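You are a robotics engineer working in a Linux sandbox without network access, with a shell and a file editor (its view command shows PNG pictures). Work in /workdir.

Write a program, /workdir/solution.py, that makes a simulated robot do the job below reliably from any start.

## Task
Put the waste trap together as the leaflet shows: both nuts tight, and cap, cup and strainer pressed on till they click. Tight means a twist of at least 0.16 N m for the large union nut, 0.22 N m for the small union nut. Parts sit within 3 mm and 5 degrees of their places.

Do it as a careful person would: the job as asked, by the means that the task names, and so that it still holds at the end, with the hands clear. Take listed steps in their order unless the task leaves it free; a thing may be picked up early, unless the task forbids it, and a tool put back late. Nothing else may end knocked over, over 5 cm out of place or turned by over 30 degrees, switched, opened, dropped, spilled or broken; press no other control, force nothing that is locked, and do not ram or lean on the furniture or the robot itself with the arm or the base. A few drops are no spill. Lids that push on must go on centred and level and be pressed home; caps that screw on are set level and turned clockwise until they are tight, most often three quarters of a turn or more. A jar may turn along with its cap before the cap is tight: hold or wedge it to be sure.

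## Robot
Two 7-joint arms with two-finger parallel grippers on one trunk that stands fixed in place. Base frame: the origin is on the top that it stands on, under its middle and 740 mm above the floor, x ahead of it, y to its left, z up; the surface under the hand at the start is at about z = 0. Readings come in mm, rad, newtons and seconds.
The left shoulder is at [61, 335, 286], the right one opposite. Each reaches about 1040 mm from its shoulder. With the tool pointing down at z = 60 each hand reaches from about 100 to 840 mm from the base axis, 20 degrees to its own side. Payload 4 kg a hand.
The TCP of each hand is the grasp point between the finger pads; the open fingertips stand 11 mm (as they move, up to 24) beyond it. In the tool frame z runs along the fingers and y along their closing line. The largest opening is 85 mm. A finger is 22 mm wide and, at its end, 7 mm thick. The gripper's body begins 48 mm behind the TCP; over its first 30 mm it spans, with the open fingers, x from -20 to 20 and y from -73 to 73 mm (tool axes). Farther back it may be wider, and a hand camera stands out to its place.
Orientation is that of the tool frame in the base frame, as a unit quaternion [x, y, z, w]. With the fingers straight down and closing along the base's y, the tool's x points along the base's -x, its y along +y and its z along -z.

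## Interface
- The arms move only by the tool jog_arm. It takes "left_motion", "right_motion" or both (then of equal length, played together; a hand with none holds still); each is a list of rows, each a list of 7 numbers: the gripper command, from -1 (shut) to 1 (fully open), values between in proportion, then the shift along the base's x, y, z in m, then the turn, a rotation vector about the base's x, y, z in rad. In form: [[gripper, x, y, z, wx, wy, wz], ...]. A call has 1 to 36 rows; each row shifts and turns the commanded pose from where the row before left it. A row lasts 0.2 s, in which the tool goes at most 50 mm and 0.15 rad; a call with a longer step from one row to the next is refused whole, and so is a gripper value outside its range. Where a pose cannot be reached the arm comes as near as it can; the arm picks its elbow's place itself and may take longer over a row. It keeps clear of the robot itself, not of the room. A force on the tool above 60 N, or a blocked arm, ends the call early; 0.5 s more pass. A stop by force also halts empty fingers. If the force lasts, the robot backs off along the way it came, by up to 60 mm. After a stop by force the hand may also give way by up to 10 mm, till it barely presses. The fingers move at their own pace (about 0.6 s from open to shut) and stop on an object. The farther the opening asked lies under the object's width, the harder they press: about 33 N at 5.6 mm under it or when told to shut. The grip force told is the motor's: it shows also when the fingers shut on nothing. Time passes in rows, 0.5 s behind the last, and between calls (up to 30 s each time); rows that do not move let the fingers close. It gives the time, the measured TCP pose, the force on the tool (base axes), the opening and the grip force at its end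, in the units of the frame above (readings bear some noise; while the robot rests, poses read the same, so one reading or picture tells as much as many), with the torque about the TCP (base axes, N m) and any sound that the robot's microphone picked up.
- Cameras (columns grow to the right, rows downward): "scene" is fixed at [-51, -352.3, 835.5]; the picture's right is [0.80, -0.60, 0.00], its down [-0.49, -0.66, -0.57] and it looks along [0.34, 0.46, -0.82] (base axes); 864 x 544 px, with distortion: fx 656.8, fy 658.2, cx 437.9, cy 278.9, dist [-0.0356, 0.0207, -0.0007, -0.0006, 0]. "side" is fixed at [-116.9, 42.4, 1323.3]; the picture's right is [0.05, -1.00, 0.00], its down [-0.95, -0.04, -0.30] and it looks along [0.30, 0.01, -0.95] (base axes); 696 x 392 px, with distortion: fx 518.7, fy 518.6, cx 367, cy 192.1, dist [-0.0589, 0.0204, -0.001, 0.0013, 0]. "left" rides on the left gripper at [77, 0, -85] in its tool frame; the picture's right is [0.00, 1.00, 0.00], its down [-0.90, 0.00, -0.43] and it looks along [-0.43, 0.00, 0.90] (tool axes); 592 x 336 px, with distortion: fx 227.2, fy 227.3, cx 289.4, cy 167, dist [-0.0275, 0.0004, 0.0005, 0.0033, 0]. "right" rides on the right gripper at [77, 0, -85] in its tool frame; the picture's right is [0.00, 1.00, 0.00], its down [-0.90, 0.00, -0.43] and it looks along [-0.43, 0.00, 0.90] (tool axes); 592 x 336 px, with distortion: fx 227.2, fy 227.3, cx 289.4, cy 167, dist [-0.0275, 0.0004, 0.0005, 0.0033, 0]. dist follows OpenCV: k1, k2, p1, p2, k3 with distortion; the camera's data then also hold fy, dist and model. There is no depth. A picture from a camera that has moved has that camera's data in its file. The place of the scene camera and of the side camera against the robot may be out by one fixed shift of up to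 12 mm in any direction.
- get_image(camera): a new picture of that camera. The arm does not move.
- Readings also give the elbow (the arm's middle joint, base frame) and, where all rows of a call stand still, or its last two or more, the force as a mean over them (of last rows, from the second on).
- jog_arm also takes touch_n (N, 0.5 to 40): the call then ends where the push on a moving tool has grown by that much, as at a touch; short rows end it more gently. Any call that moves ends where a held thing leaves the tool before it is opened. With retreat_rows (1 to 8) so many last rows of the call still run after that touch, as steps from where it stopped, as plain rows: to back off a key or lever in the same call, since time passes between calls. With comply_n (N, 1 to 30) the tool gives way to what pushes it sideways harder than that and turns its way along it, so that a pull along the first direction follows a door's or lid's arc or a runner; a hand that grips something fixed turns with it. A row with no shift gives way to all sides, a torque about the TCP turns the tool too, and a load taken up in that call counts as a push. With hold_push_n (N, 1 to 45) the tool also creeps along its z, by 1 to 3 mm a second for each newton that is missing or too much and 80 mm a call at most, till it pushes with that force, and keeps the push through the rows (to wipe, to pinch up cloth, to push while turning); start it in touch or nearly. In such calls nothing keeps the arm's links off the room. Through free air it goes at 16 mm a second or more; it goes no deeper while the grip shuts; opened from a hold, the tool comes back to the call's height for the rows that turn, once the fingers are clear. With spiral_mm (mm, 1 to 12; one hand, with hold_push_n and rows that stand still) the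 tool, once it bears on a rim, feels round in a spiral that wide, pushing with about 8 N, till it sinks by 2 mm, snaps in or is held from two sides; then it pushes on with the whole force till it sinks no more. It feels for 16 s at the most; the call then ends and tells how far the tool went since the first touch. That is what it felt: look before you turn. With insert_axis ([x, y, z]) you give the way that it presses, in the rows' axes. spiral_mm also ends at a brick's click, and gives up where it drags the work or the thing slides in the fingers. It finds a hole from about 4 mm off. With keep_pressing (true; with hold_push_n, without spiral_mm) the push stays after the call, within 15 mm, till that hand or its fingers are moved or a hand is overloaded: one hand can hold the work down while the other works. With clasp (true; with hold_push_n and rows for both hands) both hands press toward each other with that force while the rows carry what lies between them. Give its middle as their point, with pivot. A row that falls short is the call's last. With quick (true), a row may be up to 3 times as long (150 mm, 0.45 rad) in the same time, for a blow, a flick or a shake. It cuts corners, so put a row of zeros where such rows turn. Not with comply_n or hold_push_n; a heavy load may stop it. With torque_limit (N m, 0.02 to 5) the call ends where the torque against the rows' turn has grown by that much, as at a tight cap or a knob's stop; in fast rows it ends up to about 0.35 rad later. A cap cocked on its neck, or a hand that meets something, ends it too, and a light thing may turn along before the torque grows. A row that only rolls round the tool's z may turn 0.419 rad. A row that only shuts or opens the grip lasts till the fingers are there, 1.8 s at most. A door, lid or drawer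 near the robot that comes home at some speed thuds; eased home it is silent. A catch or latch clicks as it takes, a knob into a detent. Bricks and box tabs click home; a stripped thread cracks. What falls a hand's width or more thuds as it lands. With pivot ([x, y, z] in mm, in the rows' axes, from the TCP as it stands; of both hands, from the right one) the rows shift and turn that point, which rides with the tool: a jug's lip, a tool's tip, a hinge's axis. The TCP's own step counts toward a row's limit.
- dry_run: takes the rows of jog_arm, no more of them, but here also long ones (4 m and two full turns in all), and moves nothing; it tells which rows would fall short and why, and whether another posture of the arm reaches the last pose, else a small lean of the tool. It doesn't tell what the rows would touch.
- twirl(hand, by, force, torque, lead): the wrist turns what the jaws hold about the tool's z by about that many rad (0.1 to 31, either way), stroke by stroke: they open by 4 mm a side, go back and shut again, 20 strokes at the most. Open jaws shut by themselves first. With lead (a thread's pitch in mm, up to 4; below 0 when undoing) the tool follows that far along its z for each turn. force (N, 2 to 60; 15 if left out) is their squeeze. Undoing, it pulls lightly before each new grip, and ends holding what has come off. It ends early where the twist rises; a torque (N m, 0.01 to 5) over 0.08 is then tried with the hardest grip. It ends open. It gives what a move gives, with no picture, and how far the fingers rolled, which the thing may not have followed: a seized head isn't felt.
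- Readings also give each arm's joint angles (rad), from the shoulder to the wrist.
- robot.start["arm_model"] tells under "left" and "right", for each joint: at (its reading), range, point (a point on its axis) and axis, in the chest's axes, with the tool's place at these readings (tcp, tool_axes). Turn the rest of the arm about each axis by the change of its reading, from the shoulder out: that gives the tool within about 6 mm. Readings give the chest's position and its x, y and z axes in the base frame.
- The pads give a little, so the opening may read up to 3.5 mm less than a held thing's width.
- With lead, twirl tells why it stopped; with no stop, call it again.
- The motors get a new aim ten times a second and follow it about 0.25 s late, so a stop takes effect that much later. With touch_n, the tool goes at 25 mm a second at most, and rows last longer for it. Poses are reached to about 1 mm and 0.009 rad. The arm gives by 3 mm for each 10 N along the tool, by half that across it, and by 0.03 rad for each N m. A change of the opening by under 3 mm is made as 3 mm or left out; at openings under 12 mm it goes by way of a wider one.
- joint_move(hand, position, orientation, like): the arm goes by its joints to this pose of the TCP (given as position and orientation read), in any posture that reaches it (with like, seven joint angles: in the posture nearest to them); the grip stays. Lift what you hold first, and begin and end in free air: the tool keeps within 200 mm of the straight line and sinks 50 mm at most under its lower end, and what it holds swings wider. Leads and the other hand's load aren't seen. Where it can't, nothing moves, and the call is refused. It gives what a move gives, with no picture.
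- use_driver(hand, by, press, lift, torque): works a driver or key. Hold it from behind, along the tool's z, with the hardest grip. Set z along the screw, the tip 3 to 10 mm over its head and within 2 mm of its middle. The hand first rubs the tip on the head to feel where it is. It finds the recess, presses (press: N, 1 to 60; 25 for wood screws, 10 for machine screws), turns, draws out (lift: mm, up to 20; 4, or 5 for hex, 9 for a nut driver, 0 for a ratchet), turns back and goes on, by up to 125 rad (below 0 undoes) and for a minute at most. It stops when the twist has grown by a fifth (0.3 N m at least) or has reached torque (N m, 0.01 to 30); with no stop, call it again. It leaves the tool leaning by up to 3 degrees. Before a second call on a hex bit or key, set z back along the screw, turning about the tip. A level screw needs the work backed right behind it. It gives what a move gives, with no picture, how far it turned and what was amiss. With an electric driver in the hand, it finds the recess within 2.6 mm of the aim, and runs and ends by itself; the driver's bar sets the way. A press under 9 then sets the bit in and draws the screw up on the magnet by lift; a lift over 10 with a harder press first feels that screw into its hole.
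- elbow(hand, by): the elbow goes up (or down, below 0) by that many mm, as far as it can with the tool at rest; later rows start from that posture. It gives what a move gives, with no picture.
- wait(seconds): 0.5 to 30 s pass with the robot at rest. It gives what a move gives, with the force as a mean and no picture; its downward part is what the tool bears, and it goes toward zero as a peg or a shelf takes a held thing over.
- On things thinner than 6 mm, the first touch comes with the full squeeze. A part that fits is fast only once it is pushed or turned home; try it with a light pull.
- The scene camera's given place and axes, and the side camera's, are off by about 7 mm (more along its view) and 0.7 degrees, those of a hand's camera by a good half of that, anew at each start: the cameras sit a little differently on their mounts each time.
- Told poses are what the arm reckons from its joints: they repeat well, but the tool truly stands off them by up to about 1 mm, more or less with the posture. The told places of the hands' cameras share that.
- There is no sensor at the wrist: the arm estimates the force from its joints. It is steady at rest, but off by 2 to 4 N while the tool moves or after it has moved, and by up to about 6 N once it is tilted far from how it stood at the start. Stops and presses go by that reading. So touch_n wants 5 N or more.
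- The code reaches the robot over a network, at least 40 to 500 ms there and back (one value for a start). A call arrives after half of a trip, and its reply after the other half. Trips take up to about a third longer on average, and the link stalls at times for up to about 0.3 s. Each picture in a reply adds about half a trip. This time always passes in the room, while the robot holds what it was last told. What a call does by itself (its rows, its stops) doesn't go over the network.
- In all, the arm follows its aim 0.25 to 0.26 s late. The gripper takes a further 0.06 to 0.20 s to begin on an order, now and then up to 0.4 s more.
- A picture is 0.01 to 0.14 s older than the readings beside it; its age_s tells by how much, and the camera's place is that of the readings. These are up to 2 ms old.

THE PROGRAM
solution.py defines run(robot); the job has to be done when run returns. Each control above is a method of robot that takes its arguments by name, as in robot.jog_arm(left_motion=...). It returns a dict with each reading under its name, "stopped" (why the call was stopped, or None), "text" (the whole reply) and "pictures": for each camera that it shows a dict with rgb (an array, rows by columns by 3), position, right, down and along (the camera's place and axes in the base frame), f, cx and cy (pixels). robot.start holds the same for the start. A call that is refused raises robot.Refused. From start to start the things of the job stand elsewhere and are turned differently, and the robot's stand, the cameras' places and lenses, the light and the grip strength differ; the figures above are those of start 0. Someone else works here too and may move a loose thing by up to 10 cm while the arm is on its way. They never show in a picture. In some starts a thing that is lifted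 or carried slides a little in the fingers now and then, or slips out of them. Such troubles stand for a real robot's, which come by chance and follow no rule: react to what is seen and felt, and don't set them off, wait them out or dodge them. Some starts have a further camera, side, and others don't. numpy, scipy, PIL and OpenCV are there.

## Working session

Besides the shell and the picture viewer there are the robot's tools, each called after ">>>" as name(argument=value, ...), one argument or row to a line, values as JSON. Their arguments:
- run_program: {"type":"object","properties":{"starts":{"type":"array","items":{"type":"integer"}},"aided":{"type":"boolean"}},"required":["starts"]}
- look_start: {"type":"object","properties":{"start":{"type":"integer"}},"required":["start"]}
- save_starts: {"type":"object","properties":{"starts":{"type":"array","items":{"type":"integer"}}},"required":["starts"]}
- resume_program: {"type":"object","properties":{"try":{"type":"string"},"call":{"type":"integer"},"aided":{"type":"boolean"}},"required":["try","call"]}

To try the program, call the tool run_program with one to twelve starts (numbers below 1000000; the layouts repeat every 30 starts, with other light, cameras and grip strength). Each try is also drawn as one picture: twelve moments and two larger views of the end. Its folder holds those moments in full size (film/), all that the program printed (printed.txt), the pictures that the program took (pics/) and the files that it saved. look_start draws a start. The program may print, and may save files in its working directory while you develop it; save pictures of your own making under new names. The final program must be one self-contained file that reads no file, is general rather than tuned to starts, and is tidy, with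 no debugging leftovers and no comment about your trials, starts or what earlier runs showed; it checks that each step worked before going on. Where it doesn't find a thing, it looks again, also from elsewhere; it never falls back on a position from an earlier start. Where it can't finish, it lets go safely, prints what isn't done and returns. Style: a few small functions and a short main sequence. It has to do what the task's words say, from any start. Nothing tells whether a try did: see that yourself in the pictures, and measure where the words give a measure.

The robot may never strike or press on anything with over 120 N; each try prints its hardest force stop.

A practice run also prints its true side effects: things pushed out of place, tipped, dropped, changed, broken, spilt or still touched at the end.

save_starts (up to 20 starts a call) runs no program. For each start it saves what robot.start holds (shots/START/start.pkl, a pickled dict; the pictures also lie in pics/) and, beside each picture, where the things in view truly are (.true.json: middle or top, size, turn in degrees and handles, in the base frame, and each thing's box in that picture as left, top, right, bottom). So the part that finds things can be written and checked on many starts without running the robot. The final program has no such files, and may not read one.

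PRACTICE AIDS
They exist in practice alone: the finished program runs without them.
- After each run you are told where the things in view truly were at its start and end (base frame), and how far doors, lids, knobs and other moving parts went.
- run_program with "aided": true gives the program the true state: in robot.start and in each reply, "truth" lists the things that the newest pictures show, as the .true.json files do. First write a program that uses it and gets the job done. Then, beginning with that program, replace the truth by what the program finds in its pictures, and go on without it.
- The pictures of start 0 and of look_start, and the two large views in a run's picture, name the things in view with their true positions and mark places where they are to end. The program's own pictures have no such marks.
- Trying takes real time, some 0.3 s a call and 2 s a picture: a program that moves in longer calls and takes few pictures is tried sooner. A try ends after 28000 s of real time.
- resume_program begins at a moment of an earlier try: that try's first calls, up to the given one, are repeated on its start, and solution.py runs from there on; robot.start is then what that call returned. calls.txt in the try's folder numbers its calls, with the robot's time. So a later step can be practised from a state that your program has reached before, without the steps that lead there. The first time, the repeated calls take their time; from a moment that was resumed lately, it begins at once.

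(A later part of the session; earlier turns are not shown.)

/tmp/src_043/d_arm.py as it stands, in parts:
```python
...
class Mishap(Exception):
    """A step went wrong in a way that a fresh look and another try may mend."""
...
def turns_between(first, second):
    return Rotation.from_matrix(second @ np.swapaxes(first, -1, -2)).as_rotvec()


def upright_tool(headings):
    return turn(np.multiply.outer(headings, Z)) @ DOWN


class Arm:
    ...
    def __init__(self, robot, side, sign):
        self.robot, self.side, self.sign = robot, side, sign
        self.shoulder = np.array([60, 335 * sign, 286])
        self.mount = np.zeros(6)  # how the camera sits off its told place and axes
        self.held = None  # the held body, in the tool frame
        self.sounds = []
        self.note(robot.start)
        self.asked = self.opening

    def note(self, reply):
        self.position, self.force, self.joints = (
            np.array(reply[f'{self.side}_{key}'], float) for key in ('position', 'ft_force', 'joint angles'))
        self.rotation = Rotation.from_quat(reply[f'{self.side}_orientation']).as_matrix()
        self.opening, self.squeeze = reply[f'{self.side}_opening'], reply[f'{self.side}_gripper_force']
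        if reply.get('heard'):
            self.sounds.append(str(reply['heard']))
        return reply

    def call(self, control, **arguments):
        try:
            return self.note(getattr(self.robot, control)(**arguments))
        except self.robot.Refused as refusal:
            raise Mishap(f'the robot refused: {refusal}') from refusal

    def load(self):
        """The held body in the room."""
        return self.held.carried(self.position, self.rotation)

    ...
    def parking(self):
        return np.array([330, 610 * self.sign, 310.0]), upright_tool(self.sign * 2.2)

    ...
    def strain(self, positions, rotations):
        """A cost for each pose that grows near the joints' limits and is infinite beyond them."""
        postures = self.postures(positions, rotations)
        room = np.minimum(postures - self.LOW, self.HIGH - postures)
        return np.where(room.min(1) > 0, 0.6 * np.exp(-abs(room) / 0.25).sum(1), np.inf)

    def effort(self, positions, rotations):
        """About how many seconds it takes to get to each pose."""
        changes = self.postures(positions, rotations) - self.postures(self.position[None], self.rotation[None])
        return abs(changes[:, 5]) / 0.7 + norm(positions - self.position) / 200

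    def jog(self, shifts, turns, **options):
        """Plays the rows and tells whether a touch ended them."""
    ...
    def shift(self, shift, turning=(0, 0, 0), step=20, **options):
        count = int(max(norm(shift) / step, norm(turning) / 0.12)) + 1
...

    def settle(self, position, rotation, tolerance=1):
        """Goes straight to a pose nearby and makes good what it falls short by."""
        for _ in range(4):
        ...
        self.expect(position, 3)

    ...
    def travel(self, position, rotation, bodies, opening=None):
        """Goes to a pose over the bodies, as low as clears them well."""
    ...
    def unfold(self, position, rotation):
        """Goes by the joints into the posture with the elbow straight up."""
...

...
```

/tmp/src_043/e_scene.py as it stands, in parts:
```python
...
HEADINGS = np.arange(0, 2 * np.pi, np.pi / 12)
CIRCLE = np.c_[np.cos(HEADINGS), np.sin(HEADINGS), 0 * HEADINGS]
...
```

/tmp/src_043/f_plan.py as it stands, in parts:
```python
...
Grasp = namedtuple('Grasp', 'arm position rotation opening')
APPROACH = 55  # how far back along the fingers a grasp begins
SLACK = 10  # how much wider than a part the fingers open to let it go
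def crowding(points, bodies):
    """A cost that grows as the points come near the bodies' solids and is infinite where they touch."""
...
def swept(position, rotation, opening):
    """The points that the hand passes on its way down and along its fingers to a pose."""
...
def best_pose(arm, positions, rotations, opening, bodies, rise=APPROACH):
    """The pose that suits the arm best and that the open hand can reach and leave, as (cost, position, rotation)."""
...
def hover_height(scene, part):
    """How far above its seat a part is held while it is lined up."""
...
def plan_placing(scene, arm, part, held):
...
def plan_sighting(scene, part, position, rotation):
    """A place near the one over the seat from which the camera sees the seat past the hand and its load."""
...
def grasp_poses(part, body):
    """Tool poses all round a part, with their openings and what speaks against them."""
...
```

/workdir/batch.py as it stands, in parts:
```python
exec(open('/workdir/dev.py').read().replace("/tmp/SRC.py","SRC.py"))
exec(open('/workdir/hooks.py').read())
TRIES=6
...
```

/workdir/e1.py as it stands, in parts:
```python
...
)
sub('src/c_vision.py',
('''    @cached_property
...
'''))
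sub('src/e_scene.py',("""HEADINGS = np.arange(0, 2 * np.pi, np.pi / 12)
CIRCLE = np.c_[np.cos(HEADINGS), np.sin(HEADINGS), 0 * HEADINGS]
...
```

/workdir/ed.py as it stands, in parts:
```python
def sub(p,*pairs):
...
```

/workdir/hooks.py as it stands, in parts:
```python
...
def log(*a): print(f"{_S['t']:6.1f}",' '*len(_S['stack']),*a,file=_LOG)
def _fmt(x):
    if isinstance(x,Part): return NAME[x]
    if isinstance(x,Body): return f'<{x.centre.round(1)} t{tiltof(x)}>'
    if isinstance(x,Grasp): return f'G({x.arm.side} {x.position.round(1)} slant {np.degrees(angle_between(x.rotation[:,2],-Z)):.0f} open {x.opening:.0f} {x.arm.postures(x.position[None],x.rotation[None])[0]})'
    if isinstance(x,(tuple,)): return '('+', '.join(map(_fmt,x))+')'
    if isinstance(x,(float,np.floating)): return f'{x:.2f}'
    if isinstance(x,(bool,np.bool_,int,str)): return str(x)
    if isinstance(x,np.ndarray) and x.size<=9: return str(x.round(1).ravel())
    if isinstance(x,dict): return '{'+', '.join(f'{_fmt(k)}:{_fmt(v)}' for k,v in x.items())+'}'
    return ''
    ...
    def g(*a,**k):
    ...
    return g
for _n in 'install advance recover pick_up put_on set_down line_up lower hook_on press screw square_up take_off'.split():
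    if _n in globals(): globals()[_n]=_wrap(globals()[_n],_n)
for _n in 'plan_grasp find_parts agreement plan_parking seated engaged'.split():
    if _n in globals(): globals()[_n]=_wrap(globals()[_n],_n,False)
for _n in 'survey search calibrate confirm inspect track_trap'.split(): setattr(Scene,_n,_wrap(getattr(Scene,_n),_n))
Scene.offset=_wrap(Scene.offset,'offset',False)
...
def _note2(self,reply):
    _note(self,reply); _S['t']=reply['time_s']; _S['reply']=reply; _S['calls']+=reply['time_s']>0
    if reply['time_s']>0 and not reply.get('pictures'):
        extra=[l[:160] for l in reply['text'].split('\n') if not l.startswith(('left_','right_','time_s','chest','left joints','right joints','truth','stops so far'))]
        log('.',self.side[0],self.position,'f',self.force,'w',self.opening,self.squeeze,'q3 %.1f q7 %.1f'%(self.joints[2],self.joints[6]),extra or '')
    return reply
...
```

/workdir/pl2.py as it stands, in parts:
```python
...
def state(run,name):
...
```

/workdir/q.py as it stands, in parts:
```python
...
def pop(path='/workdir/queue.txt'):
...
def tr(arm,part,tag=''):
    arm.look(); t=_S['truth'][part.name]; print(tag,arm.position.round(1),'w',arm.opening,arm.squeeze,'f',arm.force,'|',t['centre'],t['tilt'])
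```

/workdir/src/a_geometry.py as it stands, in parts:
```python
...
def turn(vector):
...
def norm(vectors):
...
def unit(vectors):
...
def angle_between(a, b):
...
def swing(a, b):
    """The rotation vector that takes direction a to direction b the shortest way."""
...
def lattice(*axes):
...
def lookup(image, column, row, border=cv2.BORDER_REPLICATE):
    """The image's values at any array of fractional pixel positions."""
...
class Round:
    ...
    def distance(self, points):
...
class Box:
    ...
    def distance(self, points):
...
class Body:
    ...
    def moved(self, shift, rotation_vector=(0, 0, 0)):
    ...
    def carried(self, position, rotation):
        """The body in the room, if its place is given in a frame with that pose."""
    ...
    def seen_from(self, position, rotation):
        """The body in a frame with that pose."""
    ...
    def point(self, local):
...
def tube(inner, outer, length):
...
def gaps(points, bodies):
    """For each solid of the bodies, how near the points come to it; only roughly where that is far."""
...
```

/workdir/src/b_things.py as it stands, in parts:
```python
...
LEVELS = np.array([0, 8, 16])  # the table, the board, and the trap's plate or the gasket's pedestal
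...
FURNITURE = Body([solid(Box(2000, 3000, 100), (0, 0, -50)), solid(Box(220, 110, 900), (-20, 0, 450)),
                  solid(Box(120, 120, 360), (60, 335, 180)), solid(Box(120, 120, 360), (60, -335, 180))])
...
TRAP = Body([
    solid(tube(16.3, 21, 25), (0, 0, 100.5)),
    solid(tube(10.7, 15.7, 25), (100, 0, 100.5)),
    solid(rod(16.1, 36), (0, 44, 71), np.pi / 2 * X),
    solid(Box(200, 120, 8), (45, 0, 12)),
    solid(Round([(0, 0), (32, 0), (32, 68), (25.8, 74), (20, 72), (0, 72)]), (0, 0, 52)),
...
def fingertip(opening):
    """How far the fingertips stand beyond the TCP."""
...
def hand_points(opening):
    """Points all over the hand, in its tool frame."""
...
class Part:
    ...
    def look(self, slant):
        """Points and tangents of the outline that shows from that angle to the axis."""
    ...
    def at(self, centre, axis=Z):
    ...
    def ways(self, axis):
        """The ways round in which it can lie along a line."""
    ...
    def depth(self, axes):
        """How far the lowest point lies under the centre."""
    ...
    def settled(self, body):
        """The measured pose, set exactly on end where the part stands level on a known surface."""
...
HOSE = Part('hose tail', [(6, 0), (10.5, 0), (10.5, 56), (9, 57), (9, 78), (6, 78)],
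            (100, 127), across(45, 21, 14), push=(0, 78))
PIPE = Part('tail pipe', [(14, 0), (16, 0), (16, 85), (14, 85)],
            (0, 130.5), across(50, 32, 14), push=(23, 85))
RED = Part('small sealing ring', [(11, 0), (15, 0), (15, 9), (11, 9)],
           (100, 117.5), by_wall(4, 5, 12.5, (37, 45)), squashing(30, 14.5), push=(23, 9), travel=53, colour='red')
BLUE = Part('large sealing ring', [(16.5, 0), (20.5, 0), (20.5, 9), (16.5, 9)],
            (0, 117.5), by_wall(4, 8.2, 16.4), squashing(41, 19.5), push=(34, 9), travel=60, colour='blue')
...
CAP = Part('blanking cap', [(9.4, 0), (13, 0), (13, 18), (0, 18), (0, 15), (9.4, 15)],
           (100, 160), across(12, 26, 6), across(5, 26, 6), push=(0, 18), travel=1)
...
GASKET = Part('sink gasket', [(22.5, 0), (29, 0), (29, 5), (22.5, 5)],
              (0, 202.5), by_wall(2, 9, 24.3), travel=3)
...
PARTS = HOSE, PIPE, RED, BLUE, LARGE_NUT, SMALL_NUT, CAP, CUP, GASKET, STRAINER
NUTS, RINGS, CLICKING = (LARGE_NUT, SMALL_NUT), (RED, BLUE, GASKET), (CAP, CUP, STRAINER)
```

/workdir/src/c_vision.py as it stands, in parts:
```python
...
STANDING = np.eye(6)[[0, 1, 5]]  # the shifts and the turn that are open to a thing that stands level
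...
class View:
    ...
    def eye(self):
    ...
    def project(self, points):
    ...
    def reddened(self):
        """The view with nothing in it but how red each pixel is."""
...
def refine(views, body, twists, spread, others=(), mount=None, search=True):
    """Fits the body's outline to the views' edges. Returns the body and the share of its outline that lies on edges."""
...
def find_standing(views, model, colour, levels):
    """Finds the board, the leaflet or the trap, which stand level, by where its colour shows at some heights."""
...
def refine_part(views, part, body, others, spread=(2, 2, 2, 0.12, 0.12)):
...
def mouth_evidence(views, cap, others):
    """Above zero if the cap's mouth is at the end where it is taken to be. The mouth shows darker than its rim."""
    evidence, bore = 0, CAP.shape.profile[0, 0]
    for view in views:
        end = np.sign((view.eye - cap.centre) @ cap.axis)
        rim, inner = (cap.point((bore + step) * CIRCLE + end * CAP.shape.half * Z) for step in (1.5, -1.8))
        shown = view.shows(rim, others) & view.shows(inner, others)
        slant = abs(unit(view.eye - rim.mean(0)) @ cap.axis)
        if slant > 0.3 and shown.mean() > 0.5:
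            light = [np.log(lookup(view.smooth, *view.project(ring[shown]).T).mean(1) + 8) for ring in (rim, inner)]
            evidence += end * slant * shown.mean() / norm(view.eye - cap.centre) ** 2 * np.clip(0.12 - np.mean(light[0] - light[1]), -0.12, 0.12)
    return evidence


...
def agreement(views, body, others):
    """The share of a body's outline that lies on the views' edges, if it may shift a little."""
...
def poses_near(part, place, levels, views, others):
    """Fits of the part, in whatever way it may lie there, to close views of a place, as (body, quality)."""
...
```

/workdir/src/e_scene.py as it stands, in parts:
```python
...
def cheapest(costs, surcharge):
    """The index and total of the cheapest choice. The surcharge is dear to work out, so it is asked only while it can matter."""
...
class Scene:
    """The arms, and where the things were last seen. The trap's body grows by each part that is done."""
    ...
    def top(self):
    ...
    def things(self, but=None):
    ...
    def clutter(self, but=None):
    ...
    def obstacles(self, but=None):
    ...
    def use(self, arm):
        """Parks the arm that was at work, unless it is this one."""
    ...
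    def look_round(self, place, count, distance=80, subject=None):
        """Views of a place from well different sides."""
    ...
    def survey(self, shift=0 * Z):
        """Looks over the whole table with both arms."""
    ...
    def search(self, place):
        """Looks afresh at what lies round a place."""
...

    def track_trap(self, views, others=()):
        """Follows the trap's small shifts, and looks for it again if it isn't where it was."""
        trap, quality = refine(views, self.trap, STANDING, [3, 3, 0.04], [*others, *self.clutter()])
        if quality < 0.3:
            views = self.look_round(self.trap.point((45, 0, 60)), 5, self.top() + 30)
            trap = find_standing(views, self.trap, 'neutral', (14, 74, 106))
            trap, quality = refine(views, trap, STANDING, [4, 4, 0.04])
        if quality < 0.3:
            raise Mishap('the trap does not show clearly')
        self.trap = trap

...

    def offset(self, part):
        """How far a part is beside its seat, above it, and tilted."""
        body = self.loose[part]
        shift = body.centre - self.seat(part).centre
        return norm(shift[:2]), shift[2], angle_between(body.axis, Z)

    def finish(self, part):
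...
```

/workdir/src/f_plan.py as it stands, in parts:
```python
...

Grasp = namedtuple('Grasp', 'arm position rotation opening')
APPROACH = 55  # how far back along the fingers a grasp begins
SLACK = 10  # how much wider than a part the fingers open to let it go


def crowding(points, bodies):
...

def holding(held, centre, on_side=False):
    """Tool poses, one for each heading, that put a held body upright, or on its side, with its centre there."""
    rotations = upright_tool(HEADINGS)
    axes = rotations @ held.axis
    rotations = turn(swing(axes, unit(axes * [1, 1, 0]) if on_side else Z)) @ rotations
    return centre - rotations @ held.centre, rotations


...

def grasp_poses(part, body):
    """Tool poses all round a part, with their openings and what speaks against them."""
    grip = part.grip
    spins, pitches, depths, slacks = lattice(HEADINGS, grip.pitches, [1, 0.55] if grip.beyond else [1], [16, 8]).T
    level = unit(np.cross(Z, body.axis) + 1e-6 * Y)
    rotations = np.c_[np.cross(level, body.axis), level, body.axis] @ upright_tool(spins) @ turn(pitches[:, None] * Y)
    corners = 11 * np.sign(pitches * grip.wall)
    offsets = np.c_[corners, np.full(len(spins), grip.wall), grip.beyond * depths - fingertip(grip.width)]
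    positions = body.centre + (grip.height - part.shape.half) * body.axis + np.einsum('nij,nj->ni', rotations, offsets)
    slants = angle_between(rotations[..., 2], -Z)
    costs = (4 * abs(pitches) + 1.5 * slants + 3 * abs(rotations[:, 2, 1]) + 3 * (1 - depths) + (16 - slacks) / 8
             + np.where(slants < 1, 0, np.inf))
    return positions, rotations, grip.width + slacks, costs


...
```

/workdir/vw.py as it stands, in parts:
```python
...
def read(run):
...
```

```bash
cd /workdir; cat > e2.py <<'E'
from ed import sub
sub('src/c_vision.py',
("""        if slant > 0.3 and shown.mean() > 0.5:
            light = [np.log(lookup(view.smooth, *view.project(ring[shown]).T).mean(1) + 8) for ring in (rim, inner)]
            evidence += end * slant * shown.mean() / norm(view.eye - cap.centre) ** 2 * np.clip(0.12 - np.mean(light[0] - light[1]), -0.12, 0.12)
""","""        if slant > 0.3 and shown.mean() > 0.5:
            outside, inside = (np.log(lookup(view.smooth, *view.project(ring[shown]).T) + 8).mean() for ring in (rim, inner))
            evidence += end * np.clip(0.3 + inside - outside, -0.3, 0.3) * (slant / norm(view.eye - cap.centre)) ** 2
"""))
sub('src/d_arm.py',
("""        self.held = None  # the held body, in the tool frame
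""","""        self.held, self.hold = None, None  # the held body, in the tool frame, and the grip on it
"""),
("""        self.position, self.force, self.joints = (
            np.array(reply[f'{self.side}_{key}'], float) for key in ('position', 'ft_force', 'joint angles'))
""","""        self.position, self.moment, self.joints = (
            np.array(reply[f'{self.side}_{key}'], float) for key in ('position', 'moment', 'joint angles'))
"""))
sub('hooks.py',("'f',self.force,","'f',np.array(reply[self.side+'_ft_force']),'mz',self.moment[2],"),
("screw square_up take_off'","screw square_up proof_twist'"),("'plan_grasp find_parts","'plan_grasp find_parts in_the_way"),
("open {x.opening:.0f}","open {x.opening:.0f} span {x.grip.span} h {x.grip.height} cost {x.cost:.1f}"),
("confirm inspect track_trap'","confirm inspect track_trap track_rim'"))
sub('q.py',("'f',arm.force,",""))
s=open('src/e_scene.py').read()
i=s.index("    def track_trap"); j=s.index("    def offset")
s=s[:i]+'''    def fit_trap(self, views, trap, others):
        """The best fit of the trap, from where it is taken to be or, if that fits poorly, from places round about."""
        fits = [refine(views, trap, STANDING, [3, 3, 0.04], others)]
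        if fits[0][1] < 0.36:
            for x, yaw in lattice([0, 100], [-0.2, -0.1, 0.1, 0.2]):
                start = trap.moved(trap.rotation @ (X - turn(yaw * Z) @ X) * x, yaw * Z)
                fits.append(refine(views, start, STANDING, [6, 6, 0.04], others))
            fits.append(refine(views, max(fits, key=lambda fit: fit[1])[0], STANDING, [3, 3, 0.04], others))
        return max(fits, key=lambda fit: fit[1])

    def track_trap(self, views, others=()):
        """Follows the trap's small shifts, and looks for it again if it isn't where it was."""
        trap, quality = self.fit_trap(views, self.trap, [*others, *self.clutter()])
        if quality < 0.28:
            views = self.look_round(self.trap.point((45, 0, 60)), 5, self.top() + 30)
            trap, quality = self.fit_trap(views, find_standing(views, self.trap, 'neutral', (14, 74, 106)), [])
        if quality < 0.28:
            raise Mishap('the trap does not show clearly')
        self.trap = trap

    def track_rim(self, view, tube, others):
        """Takes the trap to stand under the rim of a tube, which can lean in its socket."""
        seat, rim = self.seat(tube), tube.shape.half * Z
        body, quality = refine([view], seat, np.c_[np.cross([X, Y], rim), [X, Y]], [0.025, 0.025],
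                               [TRAP.at(self.trap.centre, self.trap.rotation), *others])
        if quality > 0.4:
            self.trap = self.trap.moved((body.point(rim) - seat.point(rim)) * [1, 1, 0])

    def confirm(self, part, views, doubt=False):
        """Measures a loose part again in close views, the last of which has to show it by itself."""
        others, known = self.things(part), self.loose[part]
        body, quality = refine_part(views, part, known, others, (3, 3, 2, 0.08, 0.08))
        if doubt:
            level = body.centre[2] - part.depth(body.axis)[()]
            fits = poses_near(part, body.centre, level + np.array([-3, 0, 3]), views, others)
            fits += [refine_part(views, part, part.at(body.centre, axis), others) for axis in part.ways(body.axis)[1:]]
            body, _ = max([(body, quality + 0.04), *fits], key=lambda fit: fit[1])
        if agreement(views[-1:], body, others) < 0.25 or not doubt and body.axis @ known.axis < 0.9:
            raise Mishap('it does not lie as it was seen')
        self.loose[part] = part.settled(body)

    def inspect(self, part):
        """Looks for the part on the trap, and notes where it is. A fit that sinks into the trap has only found the trap's edges."""
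        views = self.look_round(self.seat(part).centre, 3, 60, part)
        self.loose.pop(part, None)
        self.track_trap(views, [self.seat(part)])
        seat = self.seat(part)

        def worth(fit):
            return fit[1] * (fit[0].centre[2] > part.seat[2] - 3)

        fit = refine_part(views, part, seat, self.things(), (1.5, 1.5, 3, 0.06, 0.06))
        if worth(fit) < 0.4:
            levels = np.arange(part.seat[2] - part.shape.half, self.top() + 4, 3)
            fit = max([(fit[0], fit[1] + 0.04), *poses_near(part, seat.centre, levels, views, self.things())], key=worth)
        if worth(fit) > 0.35:
            self.loose[part] = part.settled(fit[0])

'''+s[j:]
open('src/e_scene.py','w').write(s)

s=open('src/f_plan.py').read()
i=s.index("def grasp_poses")
s=s[:i]+'''def grasp_poses(part, grip, body):
    """Tool poses all round a part, with their openings and what speaks against them."""
    spins, pitches, walls, depths, slacks = lattice(
        HEADINGS, grip.pitches, sorted({grip.wall, -grip.wall}), [1, 0.55] if grip.beyond else [1], [16, 8]).T
    level = unit(np.cross(Z, body.axis) + 1e-6 * Y)
    rotations = np.c_[np.cross(level, body.axis), level, body.axis] @ upright_tool(spins) @ turn(pitches[:, None] * Y)
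    corners = 0 * spins if grip.beyond else 11 * np.sign(pitches)
    offsets = np.c_[corners, walls, grip.beyond * depths - fingertip(grip.width)]
    positions = body.centre + (grip.height - part.shape.half) * body.axis + np.einsum('nij,nj->ni', rotations, offsets)
    slants = angle_between(rotations[..., 2], -Z)
    costs = (4 * abs(pitches) + 1.5 * slants + 3 * abs(rotations[:, 2, 1]) + 3 * (1 - depths) + (16 - slacks) / 8
             + np.where(slants < 1, 0, np.inf))
    return positions, rotations, grip.span + slacks, costs


def grasps_with(scene, part, grip, body):
    """For each arm, the best way to take a part that lies so with that grip."""
    others = scene.obstacles(part)
    positions, rotations, openings, costs = grasp_poses(part, grip, body)

    @lru_cache(None)
    def placing(arm, centre, axis):
        detour = REGRASP + 15 * max(0, np.arccos(-axis[2]) - 1)
        return min(detour, plan_placing(scene, arm, part, part.at(centre, np.array(axis)))[0] if grip is part.grip else np.inf)

    def surcharge(arm, i):
        position, rotation = positions[i], rotations[i]
        coming = swept(position, rotation, openings[i])
        near, shut = (position + hand_points(round(width + 4)) @ rotation.T for width in (grip.span, grip.width))
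        cost = crowding(np.vstack([coming, shut]), others) + 0.3 * crowding(np.vstack([coming, near]), [body])
        centre, axis = (body.centre - position) @ rotation, body.axis @ rotation
        return cost if cost == np.inf else cost + placing(arm, tuple(centre.round()), tuple(axis.round(2)))

    for arm in scene.arms:
        reach = arm.strain(positions, rotations) + arm.strain(positions - APPROACH * rotations[..., 2], rotations)
        change = 1.5 * (arm is not scene.arm) + 0.05 * arm.effort(positions, rotations)
        best, cost = cheapest(costs + reach + change, lambda i: surcharge(arm, i))
        if best is not None:
            yield Grasp(cost, arm, grip, positions[best], rotations[best], openings[best])


def best_grasp(scene, part, body):
    """The best way to take a part, if at all possible so that it can go straight onto the trap, or None."""
    grasps = list(grasps_with(scene, part, part.grip, body))
    if part.spare and all(grasp.cost > REGRASP for grasp in grasps):
        grasps += grasps_with(scene, part, part.spare, body)
    return min(grasps, key=lambda grasp: grasp.cost, default=None)


def plan_grasp(scene, part):
    grasp = best_grasp(scene, part, scene.loose[part])
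    if grasp is None:
        raise Mishap('the fingers find no room round it')
    return grasp


def free_spots(scene, part):
    """Level spots for a part on the board or the table, the roomy and near ones first."""
    spots, rim = [], (part.shape.reach + 12) * CIRCLE
    for spot in lattice(np.arange(230, 460, 28.), np.arange(-330, 360, 28.), LEVELS[:2]):
        if ((scene.props[0].distance(spot * [1, 1, 0] + rim + 4 * Z) < 0) == (spot[2] > 0)).all():
            room = gaps(spot + rim + 20 * Z, scene.things(part)).min()
            spots += [(norm(spot - scene.arm.position) / 4 - min(room, 80), spot)] * int(room > 15)
    return [spot for _, spot in sorted(spots, key=lambda each: each[0])]


def plan_parking(scene, part):
    """Where to set the held part down so that it can best be taken again, as the tool's pose and the part's.

    It goes upright if the hand allows, else so tilted that it falls upright, else on its side.
    """
    arm, spots, choices = scene.arm, free_spots(scene, part), []
    for tilt in [0, 0.5, np.pi / 2] if part.shape.half < part.shape.radius else [0, np.pi / 2]:
        for spot in spots:
            centre = spot + part.depth([0, 0, np.cos(tilt)]) * Z
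            cost, position, rotation = best_pose(arm, *holding(arm.held, centre, tilt), arm.hold.span + SLACK, scene.obstacles(part))
            if cost < 6:
                body = arm.held.carried(position, rotation) if tilt > 1 else part.at(spot + part.shape.half * Z)
                grasp = best_grasp(scene, part, body)
                choices.append((cost + (grasp.cost if grasp else 99), position, rotation, body))
                if len(choices) > 9 or grasp and grasp.cost < REGRASP:
                    break
        if choices:
            return min(choices, key=lambda choice: choice[0])[1:]
    raise Mishap('there is no free spot to set it down')
'''
open('src/f_plan.py','w').write(s)
sub('src/f_plan.py',("'arm position rotation opening')","'cost arm grip position rotation opening')"),
("SLACK = 10  # how much wider than a part the fingers open to let it go\n","SLACK = 10  # how much wider than a part the fingers open to let it go\nREGRASP = 20  # the cost of setting a part down to take it anew\n"),
('''def holding(held, centre, on_side=False):
    """Tool poses, one for each heading, that put a held body upright, or on its side, with its centre there."""''','''def holding(held, centre, tilt=0):
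    """Tool poses, one for each heading, that put a held body's centre there and give it that tilt."""'''),
("""    rotations = turn(swing(axes, unit(axes * [1, 1, 0]) if on_side else Z)) @ rotations
""","""    rotations = turn(swing(axes, np.sin(tilt) * unit(axes * [1, 1, 0]) + np.cos(tilt) * Z)) @ rotations
"""))
E
python e2.py
cat > src/g_job.py <<'E'


# ---------------------------------------------------------------- the steps

TRIES = 10


def pick_up(scene, part):
    scene.use(plan_grasp(scene, part).arm)
    views = scene.look_round(scene.loose[part].centre, 2 if scene.loose[part].axis[2] > 0.7 else 4, 70, part)
    scene.confirm(part, views, doubt=True)
    (_, arm, grip, position, rotation, opening), planned = plan_grasp(scene, part), scene.loose[part]
    held = planned.seen_from(position, rotation)
    scene.use(arm)
    arm.travel(position - APPROACH * rotation[:, 2], rotation, scene.obstacles(), opening)
    scene.confirm(part, views + [arm.look()])
    position = position + scene.loose[part].centre - planned.centre
    arm.settle(position - APPROACH * rotation[:, 2], rotation)
    arm.shift(position - arm.position, step=5, touch_n=7)
    if norm(position - arm.position) > 3:
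        raise Mishap('the fingers met something on their way')
    if part is GASKET:
        arm.shift(-6 * Z, step=1.2, touch_n=6)
    arm.grip(0)
    if abs(arm.opening - grip.width) > min(4, grip.width / 2):
        raise Mishap('the fingers did not close on it')
    del scene.loose[part]
    arm.held, arm.hold = held.moved((position - arm.position)[2] * rotation[2]), grip
    arm.shift(25 * Z, step=10)


def let_go(arm):
    opening = arm.hold.span + SLACK if arm.held else arm.opening + SLACK * (arm.squeeze > 5)
    arm.held = None
    arm.grip(opening)
    arm.shift(-30 * arm.rotation[:, 2])


def set_down(scene, part):
    arm = scene.arm
    position, rotation, body = plan_parking(scene, part)
    arm.travel(position + 30 * Z, rotation, scene.obstacles())
    arm.shift(position - 8 * Z - arm.position, step=4, touch_n=5)
    scene.loose[part] = body
    let_go(arm)


def measure_load(arm, part, view):
    """Measures how the part lies in the fingers, which keep it from rolling unless they hold it by its wall."""
    twists = np.kron(np.eye(2), arm.rotation.T)[:5]
    spread = [0.8, 0.8, 0.6, 0.06, 0.06] if part in RINGS else [2, 0.8, 2, 1e-4, 0.06]
    if part is RED:  # half hidden by a finger, whose edges mislead
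        view, twists, spread = view.reddened(), np.eye(6)[:5], [2, 2, 0.6, 0.04, 0.04]
    near, near_quality = refine([view], arm.load(), twists, spread, search=False)
    body, quality = refine([view], arm.load(), twists, spread)
    if max(quality, near_quality) < 0.22:
        raise Mishap('it does not lie in the fingers as it should')
    body = body if quality > near_quality + 0.04 else near
    arm.held = body.seen_from(arm.position, arm.rotation)


def line_up(scene, part, rotation):
    """Brings the held part upright over its seat, by views that show both."""
    arm = scene.arm

    def hover():
        return scene.seat(part).centre + hover_height(scene, part) * Z - rotation @ arm.held.centre

    for _ in range(4):
        expected = hover()
        arm.travel(plan_sighting(scene, part, expected, rotation), rotation, scene.obstacles())
        view = arm.look()
        measure_load(arm, part, view)
        scene.track_trap([view], [arm.load()])
        if part in SEALED:
            scene.track_rim(view, SEALED[part], [arm.load()])
        tilt = swing(arm.load().axis, Z)
        rotation = turn(tilt * (norm(tilt) > 0.035)) @ arm.rotation
        if norm((hover() - expected)[:2]) < 5 and norm(tilt) < 0.1:
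            return arm.settle(hover(), rotation)
    raise Mishap('it does not line up with its seat')


def lower(scene, part):
    """Lowers the held part to where it rests. Where it is held up, it is nudged and then feels round for the way."""
    arm = scene.arm

    def held_up(step, force):
        rest = part.seat[2] + part.travel
        arm.shift((rest - 3 - arm.load().centre[2]) * Z, step=step, touch_n=force)
        return arm.load().centre[2] > rest + 5

    if held_up(5, 6) and held_up(2, 8):
        arm.jog([0 * Z] * 2, [0 * Z] * 2, hold_push_n=10, spiral_mm=4, insert_axis=[0, 0, -1])
        if held_up(5, 6):
            raise Mishap('it does not go on')
        scene.trap = scene.trap.moved((arm.load().centre - scene.seat(part).centre) * [1, 1, 0])


def hook_on(scene, part):
    """Slips a ring over its tube like a button through its hole: one side first, which then guides the rest on."""
    arm, bore = scene.arm, part.shape.profile[0, 0]
    centre, pull = scene.seat(part).centre + part.travel * Z, -1 if part is RED else -1.7

    def pose(side, beyond, above, tilt):
        """The tool's pose that dips the ring toward a side, with the edge of its bore there that far from the rim."""
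        lip, tilted = bore * side - part.shape.half * Z, turn(tilt * np.cross(Z, side))
        rotation = turn(swing(arm.load().axis, tilted @ Z)) @ arm.rotation
        return centre + lip + beyond * side + above * Z - tilted @ lip - rotation @ arm.held.centre, rotation

    sides = unit(np.outer([1, -1], arm.rotation[:, 0] * [1, 1, 0]))
    side = sides[arm.strain(*map(np.array, zip(*[pose(side, 0, 0, 0.34) for side in sides]))).argmin()]
    for stage in (2.5, 6, 0.34), (2.5, -4, 0.34), (pull, -4, 0.34), (pull, -4, 0.08):
        position, rotation = pose(side, *stage)
        arm.shift(position - arm.position, turns_between(arm.rotation, rotation), step=2)
    position, rotation = pose(side, pull, -9, 0.03)
    arm.shift(position - arm.position, turns_between(arm.rotation, rotation), step=2, touch_n=5)


def put_on(scene, part):
    """Takes the held part to the trap, or sets it down for a better grasp. Tells whether it is on the trap."""
    arm = scene.arm
    cost, _, rotation = plan_placing(scene, arm, part, arm.held)
    if cost == np.inf or arm.hold is not part.grip:
        set_down(scene, part)
        return False
    line_up(scene, part, rotation)
    arm.sounds.clear()
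    (hook_on if part in SEALED else lower)(scene, part)
    scene.loose[part] = arm.load()
    let_go(arm)
    return True


def reach_down(scene, part, opening, tips, clear=False):
    """Brings the upright hand down the part's axis until the fingertips are at that height or, unless the way has to be clear, touch.

    Returns the pose that it came from.
    """
    arm = scene.arm
    goal = np.r_[scene.seat(part).centre[:2], tips + fingertip(opening)]
    rise = max(scene.top(), scene.loose[part].centre[2] + part.shape.reach) + 12 - tips
    cost, position, rotation = best_pose(arm, np.tile(goal, (len(HEADINGS), 1)), upright_tool(HEADINGS), opening,
                                         [FURNITURE, *scene.clutter(part)], rise)
    if cost == np.inf:
        raise Mishap('the hand cannot get over it')
    arm.travel(position + rise * Z, rotation, scene.obstacles(), opening)
    arm.settle(position + rise * Z, rotation)
    arm.shift(-rise * Z, step=5, touch_n=6)
    if clear and arm.position[2] > goal[2] + 4:
        raise Mishap('the fingers met something on their way')
    return position + rise * Z, rotation


def press(scene, part):
    """Pushes the part home with the fingertips. Tells whether it has clicked, if it is to.

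    A ring that is jammed askew on its tube's rim is first tamped flush with it.
    """
    arm, bottom = scene.arm, part.seat[2] - part.shape.half
    jammed = part in SEALED and scene.offset(part)[1] > part.travel - 12
    for opening, height in [(part.push[0] - 10, part.travel)] * int(jammed) + [part.push]:
        above = reach_down(scene, part, opening, bottom + height - 1)
        arm.jog([0 * Z] * 10, [0 * Z] * 10, hold_push_n=34 if part in CLICKING else 8)
        if part in SEALED:
            arm.grip(2 * part.shape.radius + SLACK)
        arm.settle(*above, tolerance=2)
    return part not in CLICKING or any('snap' in sound or 'click' in sound for sound in arm.sounds)


def proof_twist(arm, torque):
    """Twists what is between the fingers clockwise. Returns the torque that it bore, as the change on letting go."""
    opening = arm.opening
    arm.grip(0)
    arm.jog([0 * Z] * 20, [-0.006 * Z] * 20, torque_limit=torque)
    loaded = arm.moment[2]
    arm.grip(opening)
    return abs(loaded - arm.moment[2])


def screw(scene, part):
    """Turns the nut clockwise. Tells whether it has come tight."""
    arm, grip, torque = scene.arm, part.grip, part.twist + 0.13
    bottom = scene.loose[part].centre[2] - part.shape.half
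    above, _ = reach_down(scene, part, grip.width + SLACK, bottom + grip.height - grip.beyond + 1, clear=True)
    tight = any('torque asked' in arm.call('twirl', hand=arm.side, by=15, force=15, torque=torque, lead=2.5)['text']
                for _ in range(2))
    if tight:
        proof_twist(arm, torque)
    arm.shift(above - arm.position)
    return tight


def square_up(scene, part):
    """Centres the gasket, so that it drops over the cup's lip, by nipping it and the equally wide cup both ways."""
    arm, width = scene.arm, 2 * part.shape.radius
    above, _ = reach_down(scene, part, width + SLACK, part.seat[2] - 10, clear=True)
    for last in False, True:
        arm.grip(width - 2)
        arm.grip(width + SLACK)
        if not last:
            arm.shift(0 * Z, np.sign(arm.sign * arm.joints[6] + 1e-6) * np.pi / 2 * Z)
    arm.shift(above - arm.position)
    return True


def engaged(scene, part):
    """Whether the part is so far onto its place that pushing or turning takes it home."""
    beside, above, tilt = scene.offset(part)
    if part in SEALED:
        return beside < 5 and above < part.travel + 3 and tilt < 0.6
    return beside < 4 and above < 9 and tilt < 0.12


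def seated(scene, part):
    beside, above, tilt = scene.offset(part)
    return np.hypot(beside, above - 0.5) < 2.8 and tilt < 0.085


def advance(scene, part, afresh):
    """Takes a part as far toward its seat as it goes in one try. Tubes and sealing rings mostly drop home by themselves."""
    if afresh:
        pick_up(scene, part)
        if not put_on(scene, part):
            return
    drive_home = screw if part in NUTS else square_up if part is GASKET else press
    fast = afresh and part in (*SEALED, *SEALED.values()) or drive_home(scene, part)
    scene.inspect(part)
    if part not in scene.loose:
        raise Mishap('it does not show on the trap', scene.seat(part).centre)
    if fast and seated(scene, part):
        scene.finish(part)


def in_the_way(scene, part):
    """A loose part that has to be set aside before this one can be taken, or None."""
    if not best_grasp(scene, part, scene.loose[part]):
        for other, body in sorted(scene.loose.items(), key=lambda each: norm(each[1].centre - scene.loose[part].centre))[1:]:
            if norm(body.centre - scene.loose[part].centre) < 120 and best_grasp(scene, other, body):
                return other
    return None


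def recover(scene, part, mishap):
    """Frees the hand and looks for the part afresh: on the trap, where things went wrong, and all over the table."""
    arm = scene.arm
    if arm.held:
        arm.shift(max(0, scene.seat(part).centre[2] + hover_height(scene, part) - arm.load().centre[2]) * Z)
        set_down(scene, part)
        return
    let_go(arm)
    if abs(arm.joints[2]) > 0.8:
        arm.shift(max(0, scene.top() + 140 - arm.position[2]) * Z)
        arm.unfold(arm.position, arm.rotation)
    place = scene.loose.pop(part).centre if part in scene.loose else mishap.place
    if place is None or norm((place - scene.seat(part).centre)[:2]) < 45:
        scene.inspect(part)
    if place is not None and part not in scene.loose:
        scene.search(place)
    if part not in scene.loose:
        scene.survey(RANDOM.uniform([-40, -40, 0], [0, 80, 60]))


def install(scene, part):
    """Tries until the part is home. One that a further push has not moved on is taken off and put on anew."""
    mishap, handled, afresh = None, part, True
    for _ in range(TRIES):
        try:
            if mishap:
                recover(scene, handled, mishap)
            mishap, handled = None, part
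            if part not in scene.loose:
                raise Mishap('it is nowhere to be seen')
            afresh = not engaged(scene, part) or not (afresh or part in NUTS)
            handled = afresh and in_the_way(scene, part) or part
            if handled is part:
                advance(scene, part, afresh)
            else:
                pick_up(scene, handled)
                set_down(scene, handled)
        except Mishap as trouble:
            mishap = trouble
            print(f'{handled.name}: {mishap}')
        if part in scene.done:
            return True
    return False


def prepare(scene):
    """Unfolds the arms and finds the things. Tells whether that has worked."""
    for attempt in range(4):
        try:
            for arm in scene.arms:
                arm.unfold(*arm.parking())
            scene.survey(RANDOM.uniform([-40, -40, 0], [0, 80, 60]) * (attempt > 0))
            return True
        except Mishap as mishap:
            print(f'first look: {mishap}')
    return False


def withdraw(scene):
    """Lowers what is still held until it rests, lets it go, and takes the hand away."""
    arm = scene.arm
    try:
        if arm and arm.held:
            arm.shift(-arm.load().centre[2] * Z, step=5, touch_n=6)
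            let_go(arm)
        scene.use(None)
    except Mishap as mishap:
        print(f'the hand is not parked: {mishap}')


def run(robot):
    scene = Scene(robot)
    finished = prepare(scene) and all(install(scene, part) for part in PARTS)
    withdraw(scene)
    print('The trap is assembled.' if finished else 'Not done: ' + ', '.join(part.name for part in PARTS if part not in scene.done))
E
cat >> src/b_things.py <<'E'
SEALED = {RED: HOSE, BLUE: PIPE}  # the tube that each sealing ring goes over
E
cat > t13.py <<'E'
from pl2 import *
for run,name in (('043_start63','red'),('043_start69','red'),('043_start89','red'),('043_start85','red'),('043_start67','blue'),('043_start77','cap')):
    sc=state(run,name); part=SHORT[name]
    if name=='blue': sc.loose[BLUE]=BLUE.at([386,253,12.5])
    if name=='cap': sc.loose[CAP]=CAP.at([354,75,17],-Z)
    for _ in range(4):
        t=time.time(); g=best_grasp(sc,part,sc.loose[part])
        if g is None: print(run,'none'); break
        print(run,round(g.cost,1),g.arm.side,g.grip[:3],g.position.round(),'slant',round(np.degrees(angle_between(g.rotation[:,2],-Z))),g.opening,round(time.time()-t,1),'s')
        sc.arm=a=g.arm; a.position,a.rotation=g.position+25*Z,g.rotation; a.held=sc.loose.pop(part).seen_from(g.position,g.rotation); a.hold=g.grip
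        if g.grip is part.grip and plan_placing(sc,a,part,a.held)[0]<np.inf: break
        t=time.time(); p,r,b=plan_parking(sc,part); print('   park',b.centre.round(),tiltof(b),'slant',round(np.degrees(angle_between(r[:,2],-Z))),round(time.time()-t,1),'s'); sc.loose[part]=b; a.held=None
E
python t13.py
```

```text
043_start63 8.8 left (4, 5, 5) [ 362. -147.   38.] slant 37 21.0 0.5 s
043_start69 9.3 left (4, 5, 5) [262. -32.  38.] slant 37 21.0 0.3 s
043_start89 9.1 left (4, 5, 5) [251. -63.  38.] slant 37 21.0 0.2 s
043_start85 8.0 left (4, 5, 5) [ 308. -219.   38.] slant 37 21.0 0.4 s
043_start67 29.3 right (2, 41, 19.5) [388. 244.  35.] slant 45 57.0 8.8 s
   park [342. 202.  12.] 0.0 slant 45 1.7 s
043_start67 2.4 right (4, 8.2, 8.2) [334. 188.  37.] slant 0 24.2 1.3 s
043_start77 53.7 left (5, 26, 26) [365.  81.  34.] slant 45 42.0 17.6 s
   park [ 314. -218.   21.] 90.0 slant 45 16.2 s
043_start77 8.7 left (12, 26, 26) [ 326. -218.   37.] slant 30 42.0 1.0 s
```

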